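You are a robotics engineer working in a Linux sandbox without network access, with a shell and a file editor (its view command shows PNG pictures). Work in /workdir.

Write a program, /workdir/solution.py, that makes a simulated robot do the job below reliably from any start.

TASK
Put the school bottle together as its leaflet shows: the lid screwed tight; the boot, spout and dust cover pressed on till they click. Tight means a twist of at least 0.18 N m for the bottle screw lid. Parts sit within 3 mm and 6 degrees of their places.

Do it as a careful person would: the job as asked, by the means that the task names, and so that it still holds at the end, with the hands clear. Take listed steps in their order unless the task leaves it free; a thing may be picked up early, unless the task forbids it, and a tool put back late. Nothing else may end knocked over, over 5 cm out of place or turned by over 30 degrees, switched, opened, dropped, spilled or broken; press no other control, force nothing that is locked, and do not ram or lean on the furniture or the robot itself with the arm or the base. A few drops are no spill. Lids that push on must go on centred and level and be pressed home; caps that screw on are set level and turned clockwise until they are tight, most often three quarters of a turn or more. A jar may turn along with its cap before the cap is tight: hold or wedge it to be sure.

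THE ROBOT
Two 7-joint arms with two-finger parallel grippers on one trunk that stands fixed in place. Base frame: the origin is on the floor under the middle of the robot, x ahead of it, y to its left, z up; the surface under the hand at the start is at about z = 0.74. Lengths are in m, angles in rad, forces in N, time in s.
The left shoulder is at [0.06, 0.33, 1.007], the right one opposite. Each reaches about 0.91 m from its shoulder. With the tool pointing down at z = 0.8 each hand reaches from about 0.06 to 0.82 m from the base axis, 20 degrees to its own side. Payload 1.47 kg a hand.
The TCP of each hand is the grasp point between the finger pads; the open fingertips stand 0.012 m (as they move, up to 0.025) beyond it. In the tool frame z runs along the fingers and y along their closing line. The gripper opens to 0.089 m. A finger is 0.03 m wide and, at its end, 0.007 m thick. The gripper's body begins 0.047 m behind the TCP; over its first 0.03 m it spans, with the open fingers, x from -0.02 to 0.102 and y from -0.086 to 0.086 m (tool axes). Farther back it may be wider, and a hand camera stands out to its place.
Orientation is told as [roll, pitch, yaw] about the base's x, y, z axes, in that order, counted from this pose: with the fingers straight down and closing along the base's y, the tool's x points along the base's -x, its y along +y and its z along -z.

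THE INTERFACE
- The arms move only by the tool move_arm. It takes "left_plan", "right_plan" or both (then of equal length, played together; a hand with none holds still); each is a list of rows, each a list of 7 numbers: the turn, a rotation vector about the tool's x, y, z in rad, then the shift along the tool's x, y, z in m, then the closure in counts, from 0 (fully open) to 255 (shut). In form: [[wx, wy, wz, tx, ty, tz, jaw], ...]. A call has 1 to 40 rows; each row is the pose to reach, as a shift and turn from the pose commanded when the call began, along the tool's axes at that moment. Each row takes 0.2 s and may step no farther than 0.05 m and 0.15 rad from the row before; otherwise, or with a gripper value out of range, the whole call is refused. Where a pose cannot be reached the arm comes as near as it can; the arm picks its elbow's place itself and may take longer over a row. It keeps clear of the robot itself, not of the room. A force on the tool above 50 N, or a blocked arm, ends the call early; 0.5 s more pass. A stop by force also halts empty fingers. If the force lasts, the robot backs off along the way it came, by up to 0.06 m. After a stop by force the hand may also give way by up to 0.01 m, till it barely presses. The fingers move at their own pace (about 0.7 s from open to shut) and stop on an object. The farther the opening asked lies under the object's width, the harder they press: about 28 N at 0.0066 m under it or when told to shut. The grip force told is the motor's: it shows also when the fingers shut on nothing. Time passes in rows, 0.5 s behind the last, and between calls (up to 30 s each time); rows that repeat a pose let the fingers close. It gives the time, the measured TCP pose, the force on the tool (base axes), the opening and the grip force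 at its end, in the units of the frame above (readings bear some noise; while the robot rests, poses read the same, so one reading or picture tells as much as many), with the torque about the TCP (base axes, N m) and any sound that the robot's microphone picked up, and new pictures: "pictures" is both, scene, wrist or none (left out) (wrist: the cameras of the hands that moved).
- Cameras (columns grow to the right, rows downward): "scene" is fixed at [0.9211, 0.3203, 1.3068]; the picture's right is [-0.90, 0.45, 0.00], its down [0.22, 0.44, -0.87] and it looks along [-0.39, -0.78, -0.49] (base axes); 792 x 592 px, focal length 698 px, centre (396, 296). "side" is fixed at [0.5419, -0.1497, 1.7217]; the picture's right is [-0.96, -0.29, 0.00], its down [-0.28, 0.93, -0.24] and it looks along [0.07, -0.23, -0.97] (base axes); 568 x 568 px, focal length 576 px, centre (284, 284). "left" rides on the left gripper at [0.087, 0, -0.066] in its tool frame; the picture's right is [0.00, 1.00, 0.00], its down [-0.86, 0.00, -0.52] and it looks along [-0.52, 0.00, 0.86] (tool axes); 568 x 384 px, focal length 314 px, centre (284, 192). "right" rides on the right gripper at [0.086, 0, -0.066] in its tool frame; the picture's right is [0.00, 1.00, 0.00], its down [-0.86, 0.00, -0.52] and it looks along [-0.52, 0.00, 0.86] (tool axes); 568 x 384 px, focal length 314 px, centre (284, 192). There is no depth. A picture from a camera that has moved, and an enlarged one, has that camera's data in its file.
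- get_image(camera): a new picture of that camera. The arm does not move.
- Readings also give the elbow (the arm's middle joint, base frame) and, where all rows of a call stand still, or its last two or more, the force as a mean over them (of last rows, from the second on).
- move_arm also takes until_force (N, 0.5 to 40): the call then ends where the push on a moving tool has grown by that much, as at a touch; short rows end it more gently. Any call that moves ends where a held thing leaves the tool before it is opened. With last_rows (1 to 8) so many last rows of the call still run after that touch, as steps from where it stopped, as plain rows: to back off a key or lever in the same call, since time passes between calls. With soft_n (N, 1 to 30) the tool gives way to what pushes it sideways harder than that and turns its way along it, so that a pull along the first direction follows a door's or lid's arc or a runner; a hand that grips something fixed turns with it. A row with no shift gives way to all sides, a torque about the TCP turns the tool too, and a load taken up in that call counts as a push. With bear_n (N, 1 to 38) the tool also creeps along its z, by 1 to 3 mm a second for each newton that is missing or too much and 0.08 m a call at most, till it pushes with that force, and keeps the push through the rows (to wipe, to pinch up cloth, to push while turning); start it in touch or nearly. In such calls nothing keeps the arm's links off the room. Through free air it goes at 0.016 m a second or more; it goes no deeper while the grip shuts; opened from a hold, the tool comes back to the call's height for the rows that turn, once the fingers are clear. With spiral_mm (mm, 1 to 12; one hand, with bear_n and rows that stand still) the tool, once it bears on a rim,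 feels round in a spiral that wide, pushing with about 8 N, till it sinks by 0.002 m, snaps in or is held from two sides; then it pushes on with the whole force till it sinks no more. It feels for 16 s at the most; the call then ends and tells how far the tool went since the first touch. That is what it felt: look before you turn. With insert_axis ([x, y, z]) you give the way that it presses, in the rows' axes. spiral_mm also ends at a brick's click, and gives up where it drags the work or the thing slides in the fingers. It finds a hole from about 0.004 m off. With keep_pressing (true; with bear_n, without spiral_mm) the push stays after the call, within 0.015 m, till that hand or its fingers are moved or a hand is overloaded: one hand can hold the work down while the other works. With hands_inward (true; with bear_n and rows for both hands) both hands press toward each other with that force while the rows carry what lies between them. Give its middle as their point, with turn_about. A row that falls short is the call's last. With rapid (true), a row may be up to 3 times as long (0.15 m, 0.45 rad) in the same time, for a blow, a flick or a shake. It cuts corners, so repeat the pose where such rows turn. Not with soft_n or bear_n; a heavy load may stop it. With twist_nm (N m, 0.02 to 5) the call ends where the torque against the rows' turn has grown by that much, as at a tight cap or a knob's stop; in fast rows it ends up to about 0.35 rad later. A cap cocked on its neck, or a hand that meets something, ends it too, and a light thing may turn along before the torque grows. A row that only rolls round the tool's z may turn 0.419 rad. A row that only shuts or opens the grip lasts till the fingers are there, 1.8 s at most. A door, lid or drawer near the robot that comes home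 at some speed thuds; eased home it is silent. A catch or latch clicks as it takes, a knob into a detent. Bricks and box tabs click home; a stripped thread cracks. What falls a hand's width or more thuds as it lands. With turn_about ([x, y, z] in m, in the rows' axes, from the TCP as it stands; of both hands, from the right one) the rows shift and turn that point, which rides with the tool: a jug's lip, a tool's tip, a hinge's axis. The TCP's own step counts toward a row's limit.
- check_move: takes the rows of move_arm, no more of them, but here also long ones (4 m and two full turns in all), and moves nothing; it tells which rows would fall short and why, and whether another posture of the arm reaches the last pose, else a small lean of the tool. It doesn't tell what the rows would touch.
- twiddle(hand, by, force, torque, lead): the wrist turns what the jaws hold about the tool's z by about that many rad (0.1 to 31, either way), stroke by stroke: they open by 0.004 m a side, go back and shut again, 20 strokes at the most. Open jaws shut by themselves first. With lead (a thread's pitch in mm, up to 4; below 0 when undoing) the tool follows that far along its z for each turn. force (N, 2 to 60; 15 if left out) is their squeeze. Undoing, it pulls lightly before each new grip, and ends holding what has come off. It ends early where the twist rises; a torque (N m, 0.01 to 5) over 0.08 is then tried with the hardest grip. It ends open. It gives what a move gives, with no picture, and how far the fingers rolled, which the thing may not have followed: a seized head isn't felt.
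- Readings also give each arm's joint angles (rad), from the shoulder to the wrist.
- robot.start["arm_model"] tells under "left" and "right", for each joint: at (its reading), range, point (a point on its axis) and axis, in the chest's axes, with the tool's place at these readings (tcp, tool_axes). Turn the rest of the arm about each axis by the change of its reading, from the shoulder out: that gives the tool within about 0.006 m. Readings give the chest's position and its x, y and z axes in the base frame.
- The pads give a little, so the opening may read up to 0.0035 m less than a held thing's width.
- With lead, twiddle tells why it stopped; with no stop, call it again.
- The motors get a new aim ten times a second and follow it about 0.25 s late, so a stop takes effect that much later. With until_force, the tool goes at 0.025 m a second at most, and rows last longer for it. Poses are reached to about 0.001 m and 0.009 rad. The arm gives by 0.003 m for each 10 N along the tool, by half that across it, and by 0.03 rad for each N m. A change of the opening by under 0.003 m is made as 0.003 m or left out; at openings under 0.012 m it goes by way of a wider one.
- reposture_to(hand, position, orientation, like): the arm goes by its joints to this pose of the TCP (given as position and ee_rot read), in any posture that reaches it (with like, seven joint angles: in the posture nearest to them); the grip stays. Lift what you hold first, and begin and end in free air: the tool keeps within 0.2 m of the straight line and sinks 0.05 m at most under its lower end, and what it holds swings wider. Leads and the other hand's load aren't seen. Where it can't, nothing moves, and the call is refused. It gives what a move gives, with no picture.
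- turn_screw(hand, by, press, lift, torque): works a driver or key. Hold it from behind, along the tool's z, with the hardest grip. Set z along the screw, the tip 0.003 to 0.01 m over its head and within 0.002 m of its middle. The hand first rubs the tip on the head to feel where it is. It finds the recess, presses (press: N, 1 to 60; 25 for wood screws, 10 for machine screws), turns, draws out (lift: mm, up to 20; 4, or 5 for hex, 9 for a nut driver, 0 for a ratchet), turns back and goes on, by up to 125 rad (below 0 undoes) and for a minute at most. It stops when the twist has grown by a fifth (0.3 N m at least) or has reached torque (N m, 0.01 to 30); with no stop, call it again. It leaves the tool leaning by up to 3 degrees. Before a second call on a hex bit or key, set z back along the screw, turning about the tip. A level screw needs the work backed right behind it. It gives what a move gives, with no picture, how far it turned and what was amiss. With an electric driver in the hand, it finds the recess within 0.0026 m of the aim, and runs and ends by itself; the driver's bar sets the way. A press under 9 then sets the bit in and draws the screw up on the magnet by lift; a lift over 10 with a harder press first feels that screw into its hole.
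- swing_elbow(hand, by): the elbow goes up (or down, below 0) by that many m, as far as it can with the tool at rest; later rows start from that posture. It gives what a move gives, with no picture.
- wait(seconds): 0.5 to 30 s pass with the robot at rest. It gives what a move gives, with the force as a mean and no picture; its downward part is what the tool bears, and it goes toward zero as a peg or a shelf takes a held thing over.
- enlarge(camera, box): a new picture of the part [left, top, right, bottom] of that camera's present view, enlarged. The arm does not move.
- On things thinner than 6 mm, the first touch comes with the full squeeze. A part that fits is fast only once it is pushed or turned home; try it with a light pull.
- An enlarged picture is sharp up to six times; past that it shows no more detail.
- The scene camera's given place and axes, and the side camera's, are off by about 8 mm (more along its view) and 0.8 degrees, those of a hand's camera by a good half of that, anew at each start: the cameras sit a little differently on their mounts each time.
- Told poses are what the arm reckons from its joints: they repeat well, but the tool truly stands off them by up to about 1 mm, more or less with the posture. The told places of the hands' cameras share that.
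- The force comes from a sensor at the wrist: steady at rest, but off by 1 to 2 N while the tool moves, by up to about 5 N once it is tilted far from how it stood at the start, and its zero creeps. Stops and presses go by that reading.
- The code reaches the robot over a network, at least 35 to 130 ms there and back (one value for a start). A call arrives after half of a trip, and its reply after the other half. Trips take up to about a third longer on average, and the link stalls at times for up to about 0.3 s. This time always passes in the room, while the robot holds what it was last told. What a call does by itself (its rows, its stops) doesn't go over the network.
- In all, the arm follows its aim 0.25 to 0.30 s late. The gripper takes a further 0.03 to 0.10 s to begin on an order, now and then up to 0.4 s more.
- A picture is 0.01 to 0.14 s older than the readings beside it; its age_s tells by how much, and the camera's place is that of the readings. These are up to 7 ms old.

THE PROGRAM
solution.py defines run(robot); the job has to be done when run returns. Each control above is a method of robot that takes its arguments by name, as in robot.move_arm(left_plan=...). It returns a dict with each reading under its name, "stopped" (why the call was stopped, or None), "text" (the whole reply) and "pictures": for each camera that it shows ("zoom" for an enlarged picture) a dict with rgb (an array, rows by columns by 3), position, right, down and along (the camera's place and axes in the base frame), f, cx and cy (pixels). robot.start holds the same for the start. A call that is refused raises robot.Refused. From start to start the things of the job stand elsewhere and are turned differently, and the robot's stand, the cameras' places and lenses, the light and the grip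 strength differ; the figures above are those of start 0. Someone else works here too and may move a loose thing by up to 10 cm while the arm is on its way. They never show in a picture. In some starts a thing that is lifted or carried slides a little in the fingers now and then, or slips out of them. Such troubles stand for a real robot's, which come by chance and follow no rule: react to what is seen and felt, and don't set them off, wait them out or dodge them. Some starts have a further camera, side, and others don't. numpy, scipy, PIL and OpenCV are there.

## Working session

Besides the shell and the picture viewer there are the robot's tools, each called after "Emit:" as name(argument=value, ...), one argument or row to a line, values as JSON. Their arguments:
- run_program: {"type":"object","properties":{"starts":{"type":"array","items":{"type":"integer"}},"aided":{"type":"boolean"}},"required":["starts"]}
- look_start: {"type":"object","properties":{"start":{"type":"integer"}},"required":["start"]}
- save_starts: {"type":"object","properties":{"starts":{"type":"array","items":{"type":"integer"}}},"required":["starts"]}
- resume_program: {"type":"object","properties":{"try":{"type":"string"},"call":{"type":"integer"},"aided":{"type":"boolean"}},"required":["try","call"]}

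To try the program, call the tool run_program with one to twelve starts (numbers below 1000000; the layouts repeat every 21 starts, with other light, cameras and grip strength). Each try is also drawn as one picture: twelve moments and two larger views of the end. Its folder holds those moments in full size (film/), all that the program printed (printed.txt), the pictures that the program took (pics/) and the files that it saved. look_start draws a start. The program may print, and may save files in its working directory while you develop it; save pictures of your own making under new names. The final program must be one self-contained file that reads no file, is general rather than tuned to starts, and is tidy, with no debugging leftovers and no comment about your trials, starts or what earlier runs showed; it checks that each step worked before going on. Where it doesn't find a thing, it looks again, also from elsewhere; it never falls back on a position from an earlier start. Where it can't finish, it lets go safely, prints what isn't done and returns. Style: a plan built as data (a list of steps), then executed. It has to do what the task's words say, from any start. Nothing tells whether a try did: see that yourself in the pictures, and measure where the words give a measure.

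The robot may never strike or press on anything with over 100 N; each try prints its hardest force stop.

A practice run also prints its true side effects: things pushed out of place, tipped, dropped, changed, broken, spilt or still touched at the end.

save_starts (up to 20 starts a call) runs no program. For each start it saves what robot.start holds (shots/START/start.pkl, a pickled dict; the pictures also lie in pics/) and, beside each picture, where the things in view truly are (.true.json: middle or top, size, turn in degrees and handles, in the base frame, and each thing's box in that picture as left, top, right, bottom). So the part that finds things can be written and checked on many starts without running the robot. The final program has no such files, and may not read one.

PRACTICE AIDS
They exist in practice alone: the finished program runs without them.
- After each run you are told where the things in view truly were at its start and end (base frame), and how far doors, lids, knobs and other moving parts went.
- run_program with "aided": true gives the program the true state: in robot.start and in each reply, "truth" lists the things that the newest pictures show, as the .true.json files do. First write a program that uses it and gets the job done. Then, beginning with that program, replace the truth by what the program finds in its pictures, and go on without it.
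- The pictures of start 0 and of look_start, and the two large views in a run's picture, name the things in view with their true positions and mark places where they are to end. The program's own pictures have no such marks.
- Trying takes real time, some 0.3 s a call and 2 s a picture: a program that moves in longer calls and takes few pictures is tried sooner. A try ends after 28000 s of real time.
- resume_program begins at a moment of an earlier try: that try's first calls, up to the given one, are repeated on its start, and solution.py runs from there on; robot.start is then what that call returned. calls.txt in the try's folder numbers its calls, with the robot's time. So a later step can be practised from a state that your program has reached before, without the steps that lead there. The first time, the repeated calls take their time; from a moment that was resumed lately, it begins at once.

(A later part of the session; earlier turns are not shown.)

Emit:
run_program(
  starts=[2,3,5,6],
  aided=true,
)

```text
start 2: the program ran to its end; ended at 758 s after 473 calls; force stops 0; side effects: none; picture: runs/028_start2/film.png
truly, at the start (base frame, m): bottle boot middle [0.612, -0.411, 0.755], turned -118.0 degrees; grip band middle [0.542, -0.486, 0.751], turned -13.0 degrees; carry loop middle [0.429, -0.412, 0.744], turned -95.0 degrees; fruit basket insert middle [0.734, -0.311, 0.771], turned -58.0 degrees; school bottle middle [0.694, -0.155, 0.813], turned -113.0 degrees; bottle screw lid middle [0.672, -0.487, 0.755], turned -119.0 degrees; drinking spout middle [0.652, -0.296, 0.752], turned -119.0 degrees; dust cover middle [0.558, -0.291, 0.757], turned -133.0 degrees; green felt marker middle [0.302, -0.588, 0.748],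 turned -41.0 degrees; pink felt marker middle [0.338, -0.624, 0.748], turned -48.0 degrees; red felt marker middle [0.382, -0.669, 0.748], turned -43.0 degrees; purple marker cap middle [0.194, -0.648, 0.759], turned -45.0 degrees; yellow marker cap middle [0.238, -0.692, 0.759], turned -45.0 degrees; blue felt marker middle [0.419, -0.705, 0.748], turned -49.0 degrees; red marker cap middle [0.154, -0.687, 0.759], turned -45.0 degrees; pink marker cap middle [0.198, -0.731, 0.759], turned -45.0 degrees
truly, at the end (base frame, m): bottle boot middle [0.601, -0.197, 0.755], turned -51.0 degrees; grip band middle [0.601, -0.198, 0.825], turned 13.0 degrees; carry loop middle [0.592, -0.205, 0.873], turned -140.0 degrees; fruit basket insert middle [0.601, -0.198, 0.862], turned -44.0 degrees; school bottle middle [0.601, -0.197, 0.818], turned -118.0 degrees; bottle screw lid middle [0.601, -0.197, 0.895], turned -2.0 degrees; drinking spout middle [0.601, -0.197, 0.914], turned -107.0 degrees; dust cover middle [0.601, -0.197, 0.914], turned -133.0 degrees; packed supply bin middle [0.673, 0.43, 0.906], turned -51.0 degrees; green felt marker middle [0.302, -0.588, 0.748], turned -41.0 degrees; pink felt marker middle [0.338, -0.624, 0.748], turned -48.0 degrees; red felt marker middle [0.382, -0.669, 0.748], turned -43.0 degrees; backpack middle [0.632, 0.379, 0.796], turned 135.0 degrees

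start 3: the program ran to its end; ended at 704 s after 452 calls; force stops 0; side effects: none; picture: runs/028_start3/film.png
truly, at the start (base frame, m): bottle boot middle [0.701, -0.393, 0.755], turned -102.0 degrees; grip band middle [0.569, -0.544, 0.751], turned -15.0 degrees; carry loop middle [0.463, -0.422, 0.744], turned -127.0 degrees; fruit basket insert middle [0.773, -0.277, 0.771], turned -55.0 degrees; school bottle middle [0.864, -0.217, 0.813], turned -163.0 degrees; bottle screw lid middle [0.613, -0.429, 0.755], turned -139.0 degrees; drinking spout middle [0.697, -0.247, 0.752], turned -122.0 degrees; dust cover middle [0.508, -0.314, 0.757], turned -152.0 degrees; green felt marker middle [0.302, -0.588, 0.748], turned -41.0 degrees; pink felt marker middle [0.338, -0.624, 0.748], turned -48.0 degrees; red felt marker middle [0.382, -0.669, 0.748], turned -43.0 degrees; blue felt marker middle [0.419, -0.705, 0.748], turned -49.0 degrees; yellow marker cap middle [0.238, -0.692, 0.759], turned -45.0 degrees; purple marker cap middle [0.194, -0.648, 0.759], turned -45.0 degrees; pink marker cap middle [0.198, -0.731, 0.759], turned -45.0 degrees; red marker cap middle [0.154, -0.687, 0.759], turned -45.0 degrees
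truly, at the end (base frame, m): bottle boot middle [0.604, -0.216, 0.755], turned -87.0 degrees; grip band middle [0.605, -0.216, 0.825], turned 24.0 degrees; carry loop middle [0.596, -0.225, 0.873], turned -133.0 degrees; fruit basket insert middle [0.605, -0.215, 0.862], turned -55.0 degrees; school bottle middle [0.604, -0.216, 0.818], turned -158.0 degrees; bottle screw lid middle [0.604, -0.216, 0.895], turned 11.0 degrees; drinking spout middle [0.604, -0.216, 0.914], turned -111.0 degrees; dust cover middle [0.604, -0.216, 0.914], turned -142.0 degrees; green felt marker middle [0.302, -0.588, 0.748], turned -41.0 degrees; packed supply bin middle [0.673, 0.43, 0.906], turned -51.0 degrees; pink felt marker middle [0.338, -0.624, 0.748], turned -48.0 degrees; red felt marker middle [0.382, -0.669, 0.748], turned -43.0 degrees; backpack middle [0.632, 0.379, 0.796], turned 135.0 degrees

start 5: the program ran to its end; ended at 393 s after 231 calls; force stops 0; side effects: none; picture: runs/028_start5/film.png
truly, at the start (base frame, m): bottle boot middle [0.619, -0.41, 0.755], turned -120.0 degrees; grip band middle [0.687, -0.478, 0.751], turned -34.0 degrees; carry loop middle [0.441, -0.411, 0.744], turned -95.0 degrees; fruit basket insert middle [0.711, -0.332, 0.771], turned -63.0 degrees; school bottle middle [0.696, -0.173, 0.813], turned -152.0 degrees; bottle screw lid middle [0.515, -0.493, 0.755], turned -108.0 degrees; drinking spout middle [0.791, -0.259, 0.752], turned -121.0 degrees; dust cover middle [0.538, -0.3, 0.757], turned -123.0 degrees; green felt marker middle [0.302, -0.588, 0.748], turned -41.0 degrees; pink felt marker middle [0.338, -0.624, 0.748], turned -48.0 degrees; red felt marker middle [0.383, -0.668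, 0.748], turned -43.0 degrees; blue felt marker middle [0.419, -0.705, 0.748], turned -49.0 degrees; school bottle leaflet middle [0.74, -0.648, 0.873], turned -132.0 degrees; purple marker cap middle [0.194, -0.648, 0.759], turned -45.0 degrees
truly, at the end (base frame, m): bottle boot middle [0.61, -0.21, 0.755], turned -44.0 degrees; grip band middle [0.61, -0.211, 0.825], turned -9.0 degrees; carry loop middle [0.601, -0.218, 0.873], turned -135.0 degrees; fruit basket insert middle [0.707, -0.316, 0.757], turned -104.0 degrees; school bottle middle [0.61, -0.21, 0.818], turned -152.0 degrees; bottle screw lid middle [0.515, -0.493, 0.755], turned -108.0 degrees; drinking spout middle [0.791, -0.259, 0.752], turned -121.0 degrees; dust cover middle [0.538, -0.3, 0.757], turned -123.0 degrees; packed supply bin middle [0.673, 0.43, 0.906], turned -51.0 degrees; backpack middle [0.632, 0.379, 0.796], turned 135.0 degrees
hang the fruit basket in the mouth: what was held has slipped out
hang the fruit basket in the mouth: the fruit basket is not upright
hang the fruit basket in the mouth: the fruit basket is not upright
not done: hang the fruit basket in the mouth; set the lid on the neck; hold the bottle and screw the lid tight; let go of the bottle; set the spout on the lid; press the spout home; set the dust cover over the spout; press the dust cover home; take the hands clear

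start 6: the program ran to its end; ended at 699 s after 365 calls; force stops 0; side effects: none; picture: runs/028_start6/film.png
truly, at the start (base frame, m): bottle boot middle [0.667, -0.358, 0.755], turned -107.0 degrees; grip band middle [0.63, -0.483, 0.751], turned -71.0 degrees; carry loop middle [0.492, -0.337, 0.744], turned -100.0 degrees; fruit basket insert middle [0.769, -0.287, 0.771], turned -43.0 degrees; school bottle middle [0.725, -0.18, 0.813], turned -165.0 degrees; bottle screw lid middle [0.543, -0.447, 0.755], turned -127.0 degrees; drinking spout middle [0.567, -0.256, 0.752], turned -126.0 degrees; dust cover middle [0.604, -0.309, 0.757], turned -136.0 degrees; pink felt marker middle [0.338, -0.624, 0.748], turned -48.0 degrees; green felt marker middle [0.302, -0.588, 0.748], turned -41.0 degrees; red felt marker middle [0.383, -0.668, 0.748], turned -43.0 degrees; blue felt marker middle [0.419, -0.705, 0.748], turned -49.0 degrees
truly, at the end (base frame, m): bottle boot middle [0.412, -0.409, 0.755], turned -117.0 degrees; grip band middle [0.413, -0.409, 0.825], turned -71.0 degrees; carry loop middle [0.401, -0.414, 0.873], turned -155.0 degrees; fruit basket insert middle [0.413, -0.409, 0.862], turned -61.0 degrees; school bottle middle [0.412, -0.409, 0.818], turned 171.0 degrees; bottle screw lid middle [0.412, -0.409, 0.895], turned -39.0 degrees; drinking spout middle [0.567, -0.256, 0.752], turned -126.0 degrees; dust cover middle [0.604, -0.309, 0.757], turned -136.0 degrees; packed supply bin middle [0.673, 0.43, 0.906], turned -51.0 degrees; green felt marker middle [0.302, -0.588, 0.748], turned -41.0 degrees; pink felt marker middle [0.338, -0.624, 0.748], turned -48.0 degrees; backpack middle [0.632, 0.379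, 0.796], turned 135.0 degrees
set the spout on the lid: the spout is not where it was
set the spout on the lid: the spout is not where it was
set the spout on the lid: the spout is not where it was
not done: set the spout on the lid; press the spout home; set the dust cover over the spout; press the dust cover home; take the hands clear
```

```bash
cd /workdir; ls; wc -l src/*.py; cat dev/sm.sh; cat dev/build.sh; cat dev/hook.py
```

```text
dev
pics
runs
shots
solution.py
src
start0
  187 src/10_geo.py
   82 src/20_parts.py
  316 src/30_view.py
  140 src/40_arm.py
  164 src/50_bench.py
  518 src/60_job.py
 1407 total
#!/bin/bash
# sm.sh RUN : the odd lines of each log
for d in /workdir/runs/$1*; do echo "## $d $(tail -n1 $d/log.txt)"; grep -E "RETRY|Traceback|File|!|mount|spot \[|screwed|perched|  seen${2:+|$2}" $d/log.txt | grep -vE 'heard: snap$|torque grew' | cut -c1-${3:-210}; done
#!/bin/bash
# build.sh | build.sh final | build.sh RUN CALL [step text]
cd /workdir
if [ "$1" = final ]; then cat src/*.py | grep -vE '^\s*log\(' > solution.py; else cat src/*.py dev/hook.py > solution.py; fi
if [ -n "$2" ]; then python - "$@" >> solution.py <<'F'
import sys,glob,pickle,zlib,base64
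s=pickle.load(open(glob.glob('runs/%s*/states.pkl'%sys.argv[1])[0],'rb'))[int(sys.argv[2])]
if len(sys.argv)>3: s['text']=sys.argv[3]
s['start']['pictures']['right']['rgb']=s['start']['pictures']['right']['rgb']*0
print('\nimport zlib,base64\n_RESUME=_pk.loads(zlib.decompress(base64.b64decode(%r)))'%base64.b64encode(zlib.compress(pickle.dumps(s))))
F
fi
python -c "import ast;ast.parse(open('solution.py').read())" && wc -lc solution.py


import pickle as _pk, traceback as _tb, time as _time
_TN={'bottle boot':BOOT,'school bottle':BOTTLE,'grip band':BAND,'carry loop':LOOP,'fruit basket insert':BASKET,'bottle screw lid':LID,'drinking spout':SPOUT,'dust cover':COVER}
_S=dict(truth={},n=0,pics=[],lines=[],t=0,k=0)
def _fmt(x):
    if isinstance(x,Part): return x.name
    if isinstance(x,Pose): return _fmt(x.p*1e3)+('' if x.lean<.002 else ' lean %.1f'%np.degrees(x.lean))
    if isinstance(x,np.ndarray): return '['+' '.join('%.*f'%(1 if np.abs(x).max()>3 else 2,v) for v in x.ravel())+']'
    if isinstance(x,(float,np.floating)): return '%.4f'%x if abs(x)<.1 else '%.2f'%x
    if isinstance(x,str) and '\n' in x: return ' | '.join(l[:200] for l in x.split('\n') if l.startswith(('left_joint','right_joint','left_elbow')) or not l.startswith(("left_","right_","chest","time_s","stops so")))
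    return str(x)[:160]
def _true(part):
    t=_S['truth'].get(part if part in PARTS else BOTTLE)
    if not t: return ''
    a=np.radians(t['yaw']); p=np.array(t['centre'])-(0.012*heading(a) if part is LOOP else 0)
    return ' T[%.0f %.0f %.0f] tilt %s'%(p[0]*1e3,p[1]*1e3,t['foot_top_z'][0]*1e3,t['tilt'])
_RESUME=None
def _work(j): return j.work and [(q.name,v.p,v.R) for q,v in j.work.members.items()]
def _state(j):
    d={k:v for k,v in vars(j).items() if isinstance(v,(bool,int,float,np.ndarray,np.floating,str))}
    return dict(plain=d,places={q.name:(v.p,v.R) for q,v in j.places.items()},work=_work(j),mount=j.camera.mount,cast=j.camera.cast,opening=(j.right.opening,j.left.opening),start=_S['start'])
def log(*a):
    if a[0]=='==': _S.setdefault('states',{})[_S['n']]=dict(_state(_S['job']),text=a[1])
    parts=[x for x in a if isinstance(x,Part)]
    _S['lines'].append('%3d/%-3d '%(_S['n'],len(_S['pics']))+' '.join(_fmt(x) for x in a)+(_true(parts[0]) if parts and a[0] in('locate','search','inspect') else ''))
class _Proxy:
    def __init__(s,r): s._r=r; s.start=r.start; s.Refused=r.Refused
    def __getattr__(s,name):
        f=getattr(s._r,name)
        def call(**k):
            r=f(**k); _S['n']+=1
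            if r.get('truth') is not None and r.get('pictures'): _S['truth']={_TN[t['name']]:t for t in r['truth'] if t['name'] in _TN}
            for cam,p in (r.get('pictures') or {}).items():
                j=_S['job']
                _S['pics'].append(dict(n=_S['n'],cam=k.get('camera'),kind=cam,pic={**p,'rgb':cv2.imencode('.png',p['rgb'])[1]},read={q:v for q,v in r.items() if q not in('pictures','text')},hand=1,work=_work(j),width=j.right.width,hfc=(j.hand_from_camera.p,j.hand_from_camera.R),mount=j.camera.mount.copy(),cast=j.camera.cast,level=j.level,places={q.name:(v.p,v.R) for q,v in j.places.items()},held=j.held and (j.held.name,j.in_hand.p,j.in_hand.R)))
            t=r.get('text','')
            odd=[l[:200] for l in t.split('\n') if l.startswith('heard') or 'reach' in l or 'clear of' in l]
            if r.get('stopped') and 'as much as was asked' not in r['stopped']: odd.append(r['stopped'][:200])
            if odd: log('   !',*odd)
            return r
        return call
_init=Job.__init__
def _init2(s,robot):
    _S['start']={**robot.start,'pictures':{'right':robot.start['pictures']['right']}} if not _RESUME else _RESUME['start']
    if _RESUME: robot.start=_RESUME['start']
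    _init(s,robot); _S['job']=s
    if _RESUME:
        r=robot.wait(seconds=.5); N={q.name:q for q in PARTS}
        for arm,o in zip((s.right,s.left),_RESUME['opening']): arm.read(r); arm.aim=arm.pose; arm.opening=o
        for k,(n,p,R) in enumerate(_RESUME['work'] or []): s.work=s.work.plus(N[n],Pose(p,R)) if k else N[n]
        if s.work: N[s.work.name]=s.work
        vars(s).update(_RESUME['plain']); s.places={N[k]:Pose(*v) for k,v in _RESUME['places'].items()}
        s.camera.mount,s.camera.cast=_RESUME['mount'],_RESUME['cast']
        del PLAN[:[p[0] for p in PLAN].index(_RESUME['text'])]
Job.__init__=_init2
_run=run
def run(robot):
    t=_time.process_time()
    try: _run(_Proxy(robot))
    except Exception: log(_tb.format_exc()[-900:].replace('\n',' | ')); print(_tb.format_exc()[-500:])
    finally:
        open('log.txt','w').write('\n'.join(_S['lines'])+'\ncpu %.0f\n'%(_time.process_time()-t)); _pk.dump(_S['pics'],open('pics.pkl','wb')); _pk.dump(_S.get('states'),open('states.pkl','wb'))
```

```bash
cd /workdir; cat src/10_geo.py src/20_parts.py
```

```text
import copy
import itertools
import re
from dataclasses import dataclass
from functools import cached_property

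import cv2
import numpy as np
from scipy.ndimage import map_coordinates
from scipy.spatial.transform import Rotation

MM = 0.001
UP = np.array([0.0, 0.0, 1.0])


# ---------------------------------------------------------------- geometry

def unit(v):
    return v / np.maximum(np.linalg.norm(v, axis=-1, keepdims=True), 1e-12)


def turn(vector):
    return Rotation.from_rotvec(vector).as_matrix()


def turn_vector(matrix):
    return Rotation.from_matrix(matrix).as_rotvec()


def turn_between(a, b):
    """The shortest rotation that takes direction a to direction b."""
    axis = np.cross(a, b)
    return turn(unit(axis) * np.arctan2(np.linalg.norm(axis), a @ b))


def heading(angle):
    return np.array([np.cos(angle), np.sin(angle), 0.0])


def bearing(v):
    return np.arctan2(v[1], v[0])


def flat(v):
    return v * np.array([1.0, 1.0, 0.0])


def ramp(x, low, high):
    return np.clip((x - low) / (high - low), 0, 1)


def wrap(angle):
    return (angle + np.pi) % (2 * np.pi) - np.pi


class Pose:
    def __init__(self, p=(0, 0, 0), R=np.eye(3)):
        self.p, self.R = np.array(p, float), np.array(R, float)

    def __mul__(self, other):
        return Pose(self.p + self.R @ other.p, self.R @ other.R)

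    def __add__(self, shift):
        return Pose(self.p + shift, self.R)

    def inverse(self):
        return Pose(-self.R.T @ self.p, self.R.T)

    def apply(self, points):
        return np.asarray(points) @ self.R.T + self.p

    def local(self, points):
        return (np.asarray(points) - self.p) @ self.R

    def turned(self, rotation, centre):
        return Pose(centre + rotation @ (self.p - centre), rotation @ self.R)

    @property
    def axis(self):
        return self.R[:, 2]

    @property
    def lean(self):
        return np.arccos(np.clip(self.R[2, 2], -1, 1))


class Lathe:
    """A solid of revolution, from its (radius, height) outline in mm."""

    def __init__(self, outline, creases=(), offset=0.0):
        self.outline = np.array(outline, float) * MM
        self.creases = creases
        self.centre = np.array([offset * MM, 0.0, 0.0])
        radius, height = self.outline.max(0)
        self.bounds = Box((-radius - MM, radius + MM), (-radius - MM, radius + MM), (-MM, height + MM))

    def moved(self, pose):
        """The solid, carried along by an upright pose."""
        solid = copy.copy(self)
        solid.centre = pose.apply(self.centre)
        return solid

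    def hit(self, eye, rays):
        """The multiple of each ray at which it first meets the solid."""
        o = eye - self.centre
        result = self.bounds.hit(o, rays)
        near = np.isfinite(result)
        if not near.any():
            return result
        rays = rays[near]
        a, step = self.outline[:-1], np.diff(self.outline, axis=0)
        nr, nz = step[:, 1], -step[:, 0]
        dx, dy, dz = rays[:, :1], rays[:, 1:2], rays[:, 2:]
        e = nr * a[:, 0] + nz * (a[:, 1] - o[2])
        qa = nr ** 2 * (dx ** 2 + dy ** 2) - (nz * dz) ** 2
        qb = nr ** 2 * (o[0] * dx + o[1] * dy) + e * nz * dz
        qc = nr ** 2 * (o[0] ** 2 + o[1] ** 2) - e ** 2
        level = np.abs(nr) < 1e-9
        first = np.full(len(rays), np.inf)
        with np.errstate(all="ignore"):
            root = np.sqrt(qb * qb - qa * qc)
            for sign in (-1, 1):
                t = np.where(level, (a[:, 1] - o[2]) / dz, (-qb + sign * root) / qa)
                s = np.where(level, (a[:, 0] - np.hypot(o[0] + t * dx, o[1] + t * dy)) / nz,
                             (o[2] + t * dz - a[:, 1]) / nr)
                first = np.minimum(first, np.where((s >= 0) & (s <= 1) & (t > 0), t, np.inf).min(1))
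        result[near] = first
        return result

    def lines(self, eye, spacing):
        """Points, tangents and crease flags of the lines that can show as edges."""
        o = eye - self.centre
        found = []
        for k, ((r, z), (dr, dz)) in enumerate(zip(self.outline, np.diff(self.outline, axis=0))):
            if r > 0:
                angles = np.linspace(0, 2 * np.pi, max(12, int(2 * np.pi * r / spacing)), endpoint=False)
                c, s, one = np.cos(angles), np.sin(angles), np.ones_like(angles)
                found.append(np.c_[r * c, r * s, z * one, -s, c, 0 * one, one * (k in self.creases)])
            if abs(dz) > 1e-9:
                graze = (dz * r - dr * (z - o[2])) / (dz * max(np.hypot(o[0], o[1]), 1e-9))
                count = int(np.hypot(dr, dz) / spacing)
                for sign in (-1, 1) if abs(graze) < 1 and count else ():
                    out = heading(bearing(o) + sign * np.arccos(graze))
                    along = dr * out + dz * UP
                    points = r * out + z * UP + (np.arange(count)[:, None] + 0.5) / count * along
                    found.append(np.c_[points, np.tile(along, (count, 1)), np.zeros(count)])
        found = np.vstack(found)
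        return found[:, :3] + self.centre, found[:, 3:6], found[:, 6] > 0

    def surface(self, spacing):
        points = []
        for a, b in zip(self.outline, self.outline[1:]):
            for r, z in np.linspace(a, b, 1 + int(np.linalg.norm(b - a) / spacing), endpoint=False):
                angles = np.linspace(0, 2 * np.pi, max(1, int(2 * np.pi * r / spacing)), endpoint=False)
                points.append(np.c_[r * np.cos(angles), r * np.sin(angles), np.full(len(angles), z)])
        return np.vstack(points) + self.centre


class Box:
    def __init__(self, x, y, z):
        self.low, self.high = np.sort(np.array([x, y, z], float), axis=1).T

    def hit(self, eye, rays):
        with np.errstate(all="ignore"):
            a, b = (self.low - eye) / rays, (self.high - eye) / rays
        enter, leave = np.minimum(a, b).max(1), np.maximum(a, b).min(1)
        return np.where((enter < leave) & (enter > 0), enter, np.inf)

    def distance(self, points):
        gap = np.maximum(self.low - points, points - self.high)
        return np.linalg.norm(np.maximum(gap, 0), axis=-1) + np.minimum(gap.max(-1), 0)

    def surface(self, spacing):
        ticks = [np.linspace(a, b, 2 + int((b - a) / spacing)) for a, b in zip(self.low, self.high)]
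        points = np.array(list(itertools.product(*ticks)))
        return points[self.distance(points) > -1e-9]


def first_hit(bodies, eye, rays):
    """The multiple of each ray at which it first meets one of the (solids, pose) bodies."""
    first = np.full(len(rays), np.inf)
    for solids, pose in bodies:
        for solid in solids:
            first = np.minimum(first, solid.hit(pose.local(eye), rays @ pose.R))
    return first


# ---------------------------------------------------------------- the parts

@dataclass(eq=False)
class Part:
    """A part of the bottle. Its frame has z along its axis and the origin in the middle of its foot."""
    name: str
    solids: list
    hue: float          # degrees; None for white
    width: float = 0.0  # where the fingers take it
    tip: float = 0.0    # height of the fingertips over its foot
    entry: float = 0.0  # height of its foot over the table where it could first touch the parts before it
    seat: float = 0.0   # the same once it is home
    play: float = 0.0   # how far it can shift sideways once it is home
    short: float = 0.0  # how far over its seat it rests till it is pressed or screwed
    rim: float = 0.0    # the opening at which the fingertips can push on its top

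    def __post_init__(self):
        self.members, self.firm = {self: Pose()}, self.solids
        self.cloud = np.vstack([solid.surface(4 * MM) for solid in self.solids])
        self.height = self.cloud[:, 2].max()
        self.middle = self.height / 2 * UP
        self.size = np.linalg.norm(self.cloud - self.middle, axis=1).max()

    def plus(self, part, pose):
        """This part with another one on it, as one body. Only its firm solids tell where it is."""
        added = [solid.moved(pose) for solid in part.solids]
        both = Part("assembled bottle", self.solids + added, BOTTLE.hue, width=0.0498, tip=0.112)
        both.members, both.under = {**self.members, part: pose}, self
        both.firm = self.firm + ([] if part.play > MM else added)
        return both

    def resting(self, lean, spin, place):
        """The pose that touches the level of `place` with its middle over it."""
        R = turn(spin * UP) @ turn([0, lean, 0])
        return Pose(place - flat(R @ self.middle) - (self.cloud @ R[2]).min() * UP, R)

    @cached_property
    def leans(self):
        """The leans at which the part can rest on a table, upright first."""
        if len(self.solids) > 1:
            return [0.0]
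        leans = np.radians(np.arange(181))
        lift = np.array([self.resting(lean, 0, np.zeros(3)).apply(self.cloud.mean(0))[2] for lean in leans])
        return [leans[k] for k in range(181) if lift[k] <= lift[max(0, k - 5):k + 6].min()]


def ring(inner, outer, height, bevel, offset=0.0):
    return Lathe([(inner + bevel, 0), (outer - bevel, 0), (outer, bevel), (outer, height - bevel),
                  (outer - bevel, height), (inner + bevel, height), (inner, height - bevel),
                  (inner, bevel), (inner + bevel, 0)], (3, 6), offset)


BOOT = Part("boot",
            [Lathe([(0, 0), (29.4, 0), (31, 1.9), (30.9, 29.5), (30.4, 29.9), (28.4, 29.9), (27.3, 29.3),
                    (27.3, 4), (0, 4)], creases=(5,))],
            hue=272, width=0.062, tip=0.005)
BOTTLE = Part("bottle",
              [Lathe([(0, 0), (25, 0), (27, 3.2), (27, 70.3), (25, 70.3), (24.9, 120.5), (20.8, 125.9),
                      (16.6, 125.9), (16.6, 135.2), (18.7, 136), (18.7, 146), (18, 147), (16.1, 147),
                      (16.1, 120), (0, 120)], creases=(12,))],
              hue=184, width=0.0374, tip=0.128, entry=0.030, seat=0.004, short=0.0012, rim=0.027)
BAND = Part("grip band", [ring(25.4, 29.3, 21.8, 0.8)],
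            hue=56, width=0.0586, tip=0.012, entry=0.151, seat=0.0743, play=0.0005, rim=0.052)
LOOP = Part("carry loop", [ring(19.4, 24.5, 7.6, 0.6), ring(10, 14.5, 7.6, 0.6, offset=34)],
            hue=33, width=0.049, tip=0.002, entry=0.151, seat=0.1299, play=0.0028, rim=0.04)
BASKET = Part("fruit basket",
              [Lathe([(0, 0), (12.7, 0), (14.46, 2.1), (14.46, 59.4), (18.4, 59.4), (18.4, 62.5), (11.4, 62.5),
                      (11.4, 2), (0, 2)], creases=(6,))],
              hue=132, width=0.0368, tip=0.057, entry=0.151, seat=0.0916, play=0.0016, rim=0.02)
LID = Part("lid",
           [Lathe([(0, 0), (23.5, 0), (23.9, 0.5), (23.9, 15.8), (23, 16.6), (14.8, 16.6), (14.8, 21), (14, 21.9),
                   (7.9, 21.9), (7.9, 28.4), (7, 29.3), (4.9, 29.3), (4.9, 15), (0, 15)], creases=(11,))],
           hue=216, width=0.0478, tip=0.004, entry=0.154, seat=0.140, short=0.006)
SPOUT = Part("spout",
             [Lathe([(0, 0), (12, 0), (12, 10.6), (7.5, 14.2), (7.5, 21.6), (6.6, 23), (2.9, 23), (2.9, 10),
                     (0, 10)], creases=(6,))],
             hue=None, width=0.024, tip=0.003, entry=0.1693, seat=0.162, short=0.0016)
COVER = Part("dust cover", [Lathe([(0, 0), (18.7, 0), (18.56, 27.4), (17.2, 31.2), (0, 33)])],
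             hue=322, width=0.0374, tip=0.012, entry=0.185, seat=0.157, short=0.001)
PARTS = [BOOT, BOTTLE, BAND, LOOP, BASKET, LID, COVER, SPOUT]
```

```bash
cd /workdir; cat src/30_view.py
```

```text
# ---------------------------------------------------------------- pictures

# How far a fit may shift (m) and turn (rad) a part.
ON_TABLE = (0.01, 0.01, 1e-5, 1e-4, 1e-4, 0.3)
ON_BOTTLE = (0.005, 0.005, 0.005, 0.1, 0.1, 0.3)
STILL_IN_HAND = (0.0003, 0.001, 1e-5, 0.01, 1e-4, 0.1)
SLID_IN_HAND = (0.005, 0.001, 0.005, 0.02, 0.2, 0.2)


def chroma(logs):
    r, g, b = np.moveaxis(logs, -1, 0)
    return r - (g + b) / 2 + 0.866j * (g - b)


class Camera:
    """What is learnt about a camera: how it sits on its mount, and its colour cast."""
    WOOD = 0.21 + 0.10j

    def __init__(self, name):
        self.name, self.mount, self.cast = name, np.zeros(6), 0j

    def balance(self, views):
        """Take the cast from the table, which fills most of the views."""
        colours = np.concatenate([chroma(np.log(view.smooth[::4, ::4] + 8)).ravel() for view in views])
        usual = self.WOOD
        for radius in (0.2, 0.15, 0.12):
            near = colours[np.abs(colours - usual) < radius]
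            usual = near.mean() if len(near) else usual
        self.cast = usual - self.WOOD


class View:
    """A picture with its camera's place, and the bodies that ride in front of the camera."""

    def __init__(self, picture, camera, screens=()):
        self.rgb = np.asarray(picture["rgb"])
        self.smooth = cv2.GaussianBlur(self.rgb.astype(np.float32), (0, 0), 0.8)
        self.told = Pose(picture["position"], np.array([picture[k] for k in ("right", "down", "along")]).T)
        self.f, self.centre = picture["f"], np.array([picture["cx"], picture["cy"]]) - 0.5
        self.size = np.array(self.rgb.shape[1::-1])
        self.camera, self.screens, self.colours = camera, list(screens), {}

    @property
    def pose(self):
        return self.told * Pose(self.camera.mount[:3], turn(self.camera.mount[3:]))

    def project(self, points):
        q = self.pose.local(points)
        return self.centre + self.f * q[..., :2] / np.maximum(q[..., 2:], 1e-4)

    def rays(self, pixels):
        xy = (np.atleast_2d(pixels) - self.centre) / self.f
        return np.c_[xy, np.ones(len(xy))] @ self.pose.R.T

    def on_level(self, pixels, z):
        eye, rays = self.pose.p, self.rays(pixels)
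        return eye + rays * ((z - eye[2]) / np.minimum(rays[:, 2:], -1e-3))

    def scale(self, point):
        """Pixels per metre at a point."""
        return self.f / max(self.pose.local(point)[2], 0.01)

    def contains(self, pixels, margin=0):
        return np.all((pixels >= margin) & (pixels <= self.size - 1 - margin), axis=-1)

    def sees(self, points, screens=()):
        eye = self.pose.p
        return self.contains(self.project(points), 2) & (first_hit([*self.screens, *screens], eye, points - eye) > 0.99)

    @cached_property
    def tones(self):
        """The hue (degrees) and saturation of each pixel."""
        colour = chroma(np.log(self.smooth + 8)) - self.camera.cast
        return np.angle(colour, deg=True), np.abs(colour)

    @cached_property
    def wood(self):
        hue, saturation = self.tones
        return (hue > -10) & (hue < 55) & (saturation > 0.06) & (self.smooth.max(2) > 45)

    @cached_property
    def table(self):
        return self.wood & (self.tones[1] < 0.48)

    @cached_property
    def against_table(self):
        """How much brighter, and how much warmer, each pixel is than the table around it."""
        logs = np.log(self.smooth + 8)
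        usual = np.median(logs[self.table] if self.table.any() else logs.reshape(-1, 3), axis=0)
        small = cv2.resize(np.where(self.table[..., None], logs, usual), None, fx=0.25, fy=0.25)
        ground = cv2.medianBlur((small * 45).astype(np.uint8), 21).astype(np.float32) / 45
        r, g, b = (logs - cv2.resize(ground, tuple(self.size))).transpose(2, 0, 1)
        return g, r - b

    @cached_property
    def glare(self):
        """How much each pixel looks like a face that the light has bleached."""
        return (ramp(self.against_table[0], 0.15, 0.3) * ramp(self.tones[1], 0.4, 0.25)).astype(np.float32)

    def colour(self, part):
        """How much each pixel has the colour of the part, from 0 to 1."""
        if part not in self.colours:
            hue, saturation = self.tones
            bright, warm = self.against_table
            if part.hue is None:
                like = ramp(0.15 * bright - warm, 0.1, 0.2) * ramp(saturation, 0.22, 0.14) * ramp(bright, -0.9, -0.6)
            else:
                like = ramp(np.abs(np.degrees(wrap(np.radians(hue - part.hue)))), 26, 14) * ramp(saturation, 0.06, 0.16)
                if 0 < part.hue < 90:
                    like *= ramp(bright + 1.1 * warm, 0.18, 0.36)
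            self.colours[part] = like.astype(np.float32)
        return self.colours[part]


def match(view, part, pose, reach, screens=()):
    """Slide the part's silhouette over its colour: best shift in px, score and the share in sight."""
    eye, middle = view.pose.p, pose.apply(part.middle)
    corners = view.project(pose.apply(part.cloud))
    low, high = corners.min(0), corners.max(0)
    if np.any(high < 0) or np.any(low > view.size) or np.any(high - low > 3 * view.size):
        return np.zeros(2), 0.0, 0.0
    cell = max(1.0, np.sqrt(np.prod(high - low)) / 36)
    slack = 1 + int(reach * view.scale(middle) / cell)
    grid = np.stack(np.meshgrid(*(np.arange(a - (slack + 4) * cell, b + (slack + 5) * cell, cell)
                                  for a, b in zip(low, high))), -1)
    core = grid[slack:-slack, slack:-slack]
    depths = np.array([first_hit([(member.solids, pose * place)], eye, view.rays(core.reshape(-1, 2)))
                       for member, place in part.members.items()]).reshape(-1, *core.shape[:2])
    inside = np.isfinite(depths.min(0)).astype(np.float32)
    around = cv2.dilate(inside, cv2.getStructuringElement(cv2.MORPH_ELLIPSE, (7, 7))) - inside
    depth = first_hit([*view.screens, *screens], eye, view.rays(grid.reshape(-1, 2))).reshape(grid.shape[:2])
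    clear = (view.contains(grid) & (depth > view.pose.local(middle)[2])).astype(np.float32)

    def sampled(image):
        return clear * cv2.remap(image, grid.astype(np.float32), None, cv2.INTER_LINEAR)

    def mean(images, masks):
        total = sum(cv2.matchTemplate(image, mask, cv2.TM_CCORR) for image, mask in zip(images, masks))
        return total / max(np.sum(masks), 1)

    masks = [inside * (depths.argmin(0) == k) for k in range(len(depths))]
    likes = [sampled(view.colour(member)) for member in part.members]
    glares = np.maximum(likes, 0.8 * sampled(view.glare))
    share = mean([clear], [inside])
    filled = np.minimum(mean(glares, masks), 5 * mean(likes, masks)) / np.maximum(share, 0.4)
    score = filled - mean([glares.max(0)], [around]) / np.maximum(mean([clear], [around]), 0.4)
    row, column = np.unravel_index(score.argmax(), score.shape)
    return (np.array([column, row]) - slack) * cell, score[row, column], share[row, column]


def slide_to_match(view, part, pose, reach, screens=()):
    """Shift a pose on the level until its silhouette covers the part's colour."""
    score = 0.0
    for span in (reach, reach / 3):
        middle = pose.apply(part.middle)
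        shift, score, _ = match(view, part, pose, span, screens)
        pose = pose + (view.on_level(view.project(middle) + shift, middle[2])[0] - middle)
    return pose, score


def coverage(view, part, pose, screens=()):
    """The share of what should show of a part that has its colour; None if too little should show."""
    points = pose.apply(part.cloud)
    column, row = view.project(points[view.sees(points, [*screens, (part.solids, pose)])]).round().astype(int).T
    if len(row) < 0.06 * len(points):
        return None
    like = view.colour(part)[row, column]
    return min(np.maximum(like, view.glare[row, column]).mean(), 5 * like.mean())


def blobs(view, part, level):
    """The places on the table of patches that have the part's colour and about its size."""
    mask = cv2.morphologyEx((view.colour(part) > 0.5).astype(np.uint8), cv2.MORPH_CLOSE, np.ones((3, 3)))
    _, _, stats, centres = cv2.connectedComponentsWithStats(mask)
    found = []
    for (_, _, width, height, area), centre in zip(stats[1:], centres[1:]):
        if area >= 12:
            place = view.on_level(centre, level + part.middle[2])[0]
            size = part.size * view.scale(place)
            if area > 0.12 * size ** 2 and max(width, height) < 3.6 * size and np.linalg.norm(place[:2]) < 1.2:
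                found.append((area / size ** 2, flat(place) + level * UP))
    return [place for _, place in sorted(found, key=lambda item: -item[0])[:5]]


def candidates(views, part, level, leans, screens=()):
    """Resting poses of a part with how well the views bear out each one's colour, best first."""
    found, tried = [], []
    for view in views:
        for place in blobs(view, part, level):
            if any(np.linalg.norm(place - other) < 8 * MM for other in tried):
                continue
            tried.append(place)
            for lean in leans:
                spins = 18 if len(part.solids) > 1 or 0.1 < lean < 3 else 1
                pose, score = max((slide_to_match(view, part, part.resting(lean, spin, place), part.size, screens)
                                   for spin in np.arange(spins) * 2 * np.pi / spins), key=lambda item: item[1])
                if score > 0.3:
                    scores, shares = np.array([match(other, part, pose, 8 * MM, screens)[1:] for other in views]).T
                    weights = ramp(shares, 0.3, 0.8)
                    found.append((pose, scores @ weights / (weights.sum() + 0.4)))
    return sorted(found, key=lambda item: -item[1])


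def find(views, part, level, leans, screens=()):
    """The resting pose that suits the part's colour and edges best, and a score from 0 to 1."""
    best = None, 0.0
    for pose, score in candidates(views, part, level, leans, screens)[:5]:
        pose, support = fit(views, part, pose, ON_TABLE, reach=4 * MM, screens=screens)
        best = max(best, (pose, np.sqrt(max(score, 0) * support)), key=lambda item: item[1])
    return best


def contour(view, part, pose, screens):
    """The visible edge points of a part, and how a shift of each moves it across its edge (px per m)."""
    camera, body = view.pose, [(part.solids, pose)]
    lines = [solid.lines(pose.local(camera.p), max(0.7 * MM, 1.5 / view.scale(pose.p))) for solid in part.firm]
    points, tangents, creases = (np.concatenate(column) for column in zip(*lines))
    points = pose.apply(points)
    rays = points - camera.p
    across = unit(np.cross(rays, tangents @ pose.R.T))
    one, other = (first_hit(body, camera.p, rays + sign * 2e-5 * across) for sign in (1, -1))
    near, far = np.minimum(one, other), np.maximum(one, other)
    keep = (near < 1.03) & ((far > 1.03) | creases & (near > 0.995))
    points, rays, across = points[keep], rays[keep], (across * np.where(one > other, 1, -1)[:, None])[keep]
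    backed = creases[keep] | (far[keep] >= first_hit(screens, camera.p, rays))
    in_picture = (across @ camera.R)[:, :2]
    length = np.linalg.norm(in_picture, axis=1, keepdims=True)
    gradient = across / length * view.f / (rays @ camera.axis)[:, None]
    keep = backed & view.sees(points, screens) & view.sees(points + 0.5 * MM * across, screens)
    return points[keep], (in_picture / length)[keep], gradient[keep]


def measure_edges(view, part, pose, reach, screens=()):
    """For each contour point, the offset in px of the picture's edge, and a weight."""
    points, normals, gradient = contour(view, part, pose, screens)
    reach = max(1.5, reach * view.scale(pose.apply(part.middle)))
    ticks = np.arange(-np.ceil(reach) - 2, np.ceil(reach) + 2.1, 0.5)
    xy = view.project(points)[:, None] + normals[:, None] * ticks[:, None]
    values = np.stack([map_coordinates(view.smooth[..., c], [xy[..., 1], xy[..., 0]], order=1, mode="nearest")
                       for c in range(3)], -1)
    change, ticks = np.linalg.norm(values[:, 2:] - values[:, :-2], axis=2), ticks[1:-1]
    best = np.clip((change * np.exp(-0.5 * (ticks / reach) ** 2)).argmax(1), 2, len(ticks) - 3)
    near = np.take_along_axis(change, best[:, None] + np.arange(-2, 3), 1)
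    peak = near - near.min(1, keepdims=True) + 1e-6
    offset = ticks[best] + 0.5 * (peak @ np.arange(-2, 3)) / peak.sum(1)
    return points, gradient, offset, np.clip((near[:, 2] - 4) / 8, 0, 1)


def robust_solve(rows, values, weights, noise, prior, spread):
    """Least squares that discounts outliers, pulled toward `prior` with the given spreads."""
    x = np.zeros(len(prior))
    for _ in range(6):
        w = weights / (1 + ((values - rows @ x) / noise) ** 2) ** 2
        x = np.linalg.solve(rows.T @ (rows * w[:, None]) + np.diag(spread ** -2.0),
                            rows.T @ (w * values) + prior * spread ** -2.0)
    return x


def fit(views, part, pose, spread, axes=np.eye(3), reach=2 * MM, screens=()):
    """Fit a part's edges. `spread` bounds three shifts and three turns along `axes`.

    Returns the pose and the share of the visible contour that an edge supports.
    """
    total, spread, support = np.zeros(6), np.array(spread, float), 0.0
    for span in np.geomspace(reach, 0.3 * MM, 6).repeat(2):
        centre, rows, values, weights, noise, close = pose.apply(part.middle), [], [], [], [], []
        for view in views:
            points, gradient, offset, weight = measure_edges(view, part, pose, span, screens)
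            rows.append(np.c_[gradient @ axes, np.cross(points - centre, gradient) @ axes])
            values.append(offset)
            weights.append(0.2 * weight)
            noise.append(np.full(len(offset), max(1.0, span * view.scale(centre))))
            close.append(weight * (np.abs(offset) < max(0.8, 0.3 * MM * view.scale(centre))))
        if sum(map(len, values)) < 12:
            return pose, 0.0
        step = robust_solve(*map(np.concatenate, (rows, values, weights, noise)), -total, spread)
        total += step
        pose = pose.turned(turn(axes @ step[3:]), centre) + axes @ step[:3]
        support = np.concatenate(close).mean()
    return pose, support


def fit_either(view, part, pose, narrow, wide, axes=np.eye(3), start=None, screens=()):
    """The narrow fit, unless the picture bears out the wide one clearly better."""
    first = fit([view], part, pose, narrow, axes, 1.5 * MM + part.play, screens)
    second = fit([view], part, start or pose, wide, axes, 1.5 * MM, screens)
    log("  either", *[x for q, s in (first, second) for x in ((q.p - pose.p) @ axes * 1e3, np.degrees(np.cross(pose.axis, q.axis)) @ axes, s)])
    return second if second[1] > first[1] + 0.1 else first


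def calibrate(views, poses, shift, twist):
    """Refine the mounts of the cameras together with the places of the parts that they all show."""
    cameras, parts = list(dict.fromkeys(view.camera for view in views)), list(poses)
    first, before = 6 * len(cameras), np.concatenate([camera.mount for camera in cameras])
    spread = np.array(([shift] * 3 + [twist] * 3) * len(cameras) + [0.01, 0.01, 0.3] * len(parts))
    for span in np.geomspace(shift, shift / 8, 6).repeat(2):
        rows, values, weights, noise = [], [], [], []
        for view, (k, part) in itertools.product(views, enumerate(parts)):
            pose, camera, c = poses[part], view.pose, 6 * cameras.index(view.camera)
            screens = [(other.solids, poses[other]) for other in parts if other is not part]
            points, gradient, offset, weight = measure_edges(view, part, pose, span, screens)
            block = np.zeros((len(points), len(spread)))
            block[:, c:c + 6] = -np.c_[gradient @ camera.R, np.cross(points - camera.p, gradient) @ camera.R]
            block[:, first + 3 * k:first + 3 * k + 3] = np.c_[gradient[:, :2], np.cross(points - pose.p, gradient)[:, 2]]
            rows.append(block)
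            values.append(offset)
            weights.append(0.2 * weight)
            noise.append(np.full(len(offset), max(1.0, span * view.scale(pose.p))))
        prior = np.r_[before - np.concatenate([camera.mount for camera in cameras]), np.zeros(3 * len(parts))]
        step = robust_solve(*map(np.concatenate, (rows, values, weights, noise)), prior, spread)
        for camera, change in zip(cameras, step[:first].reshape(-1, 6)):
            camera.mount = camera.mount + change
        for part, (dx, dy, spin) in zip(parts, step[first:].reshape(-1, 3)):
            poses[part] = poses[part].turned(turn(spin * UP), poses[part].p) + [dx, dy, 0]
```

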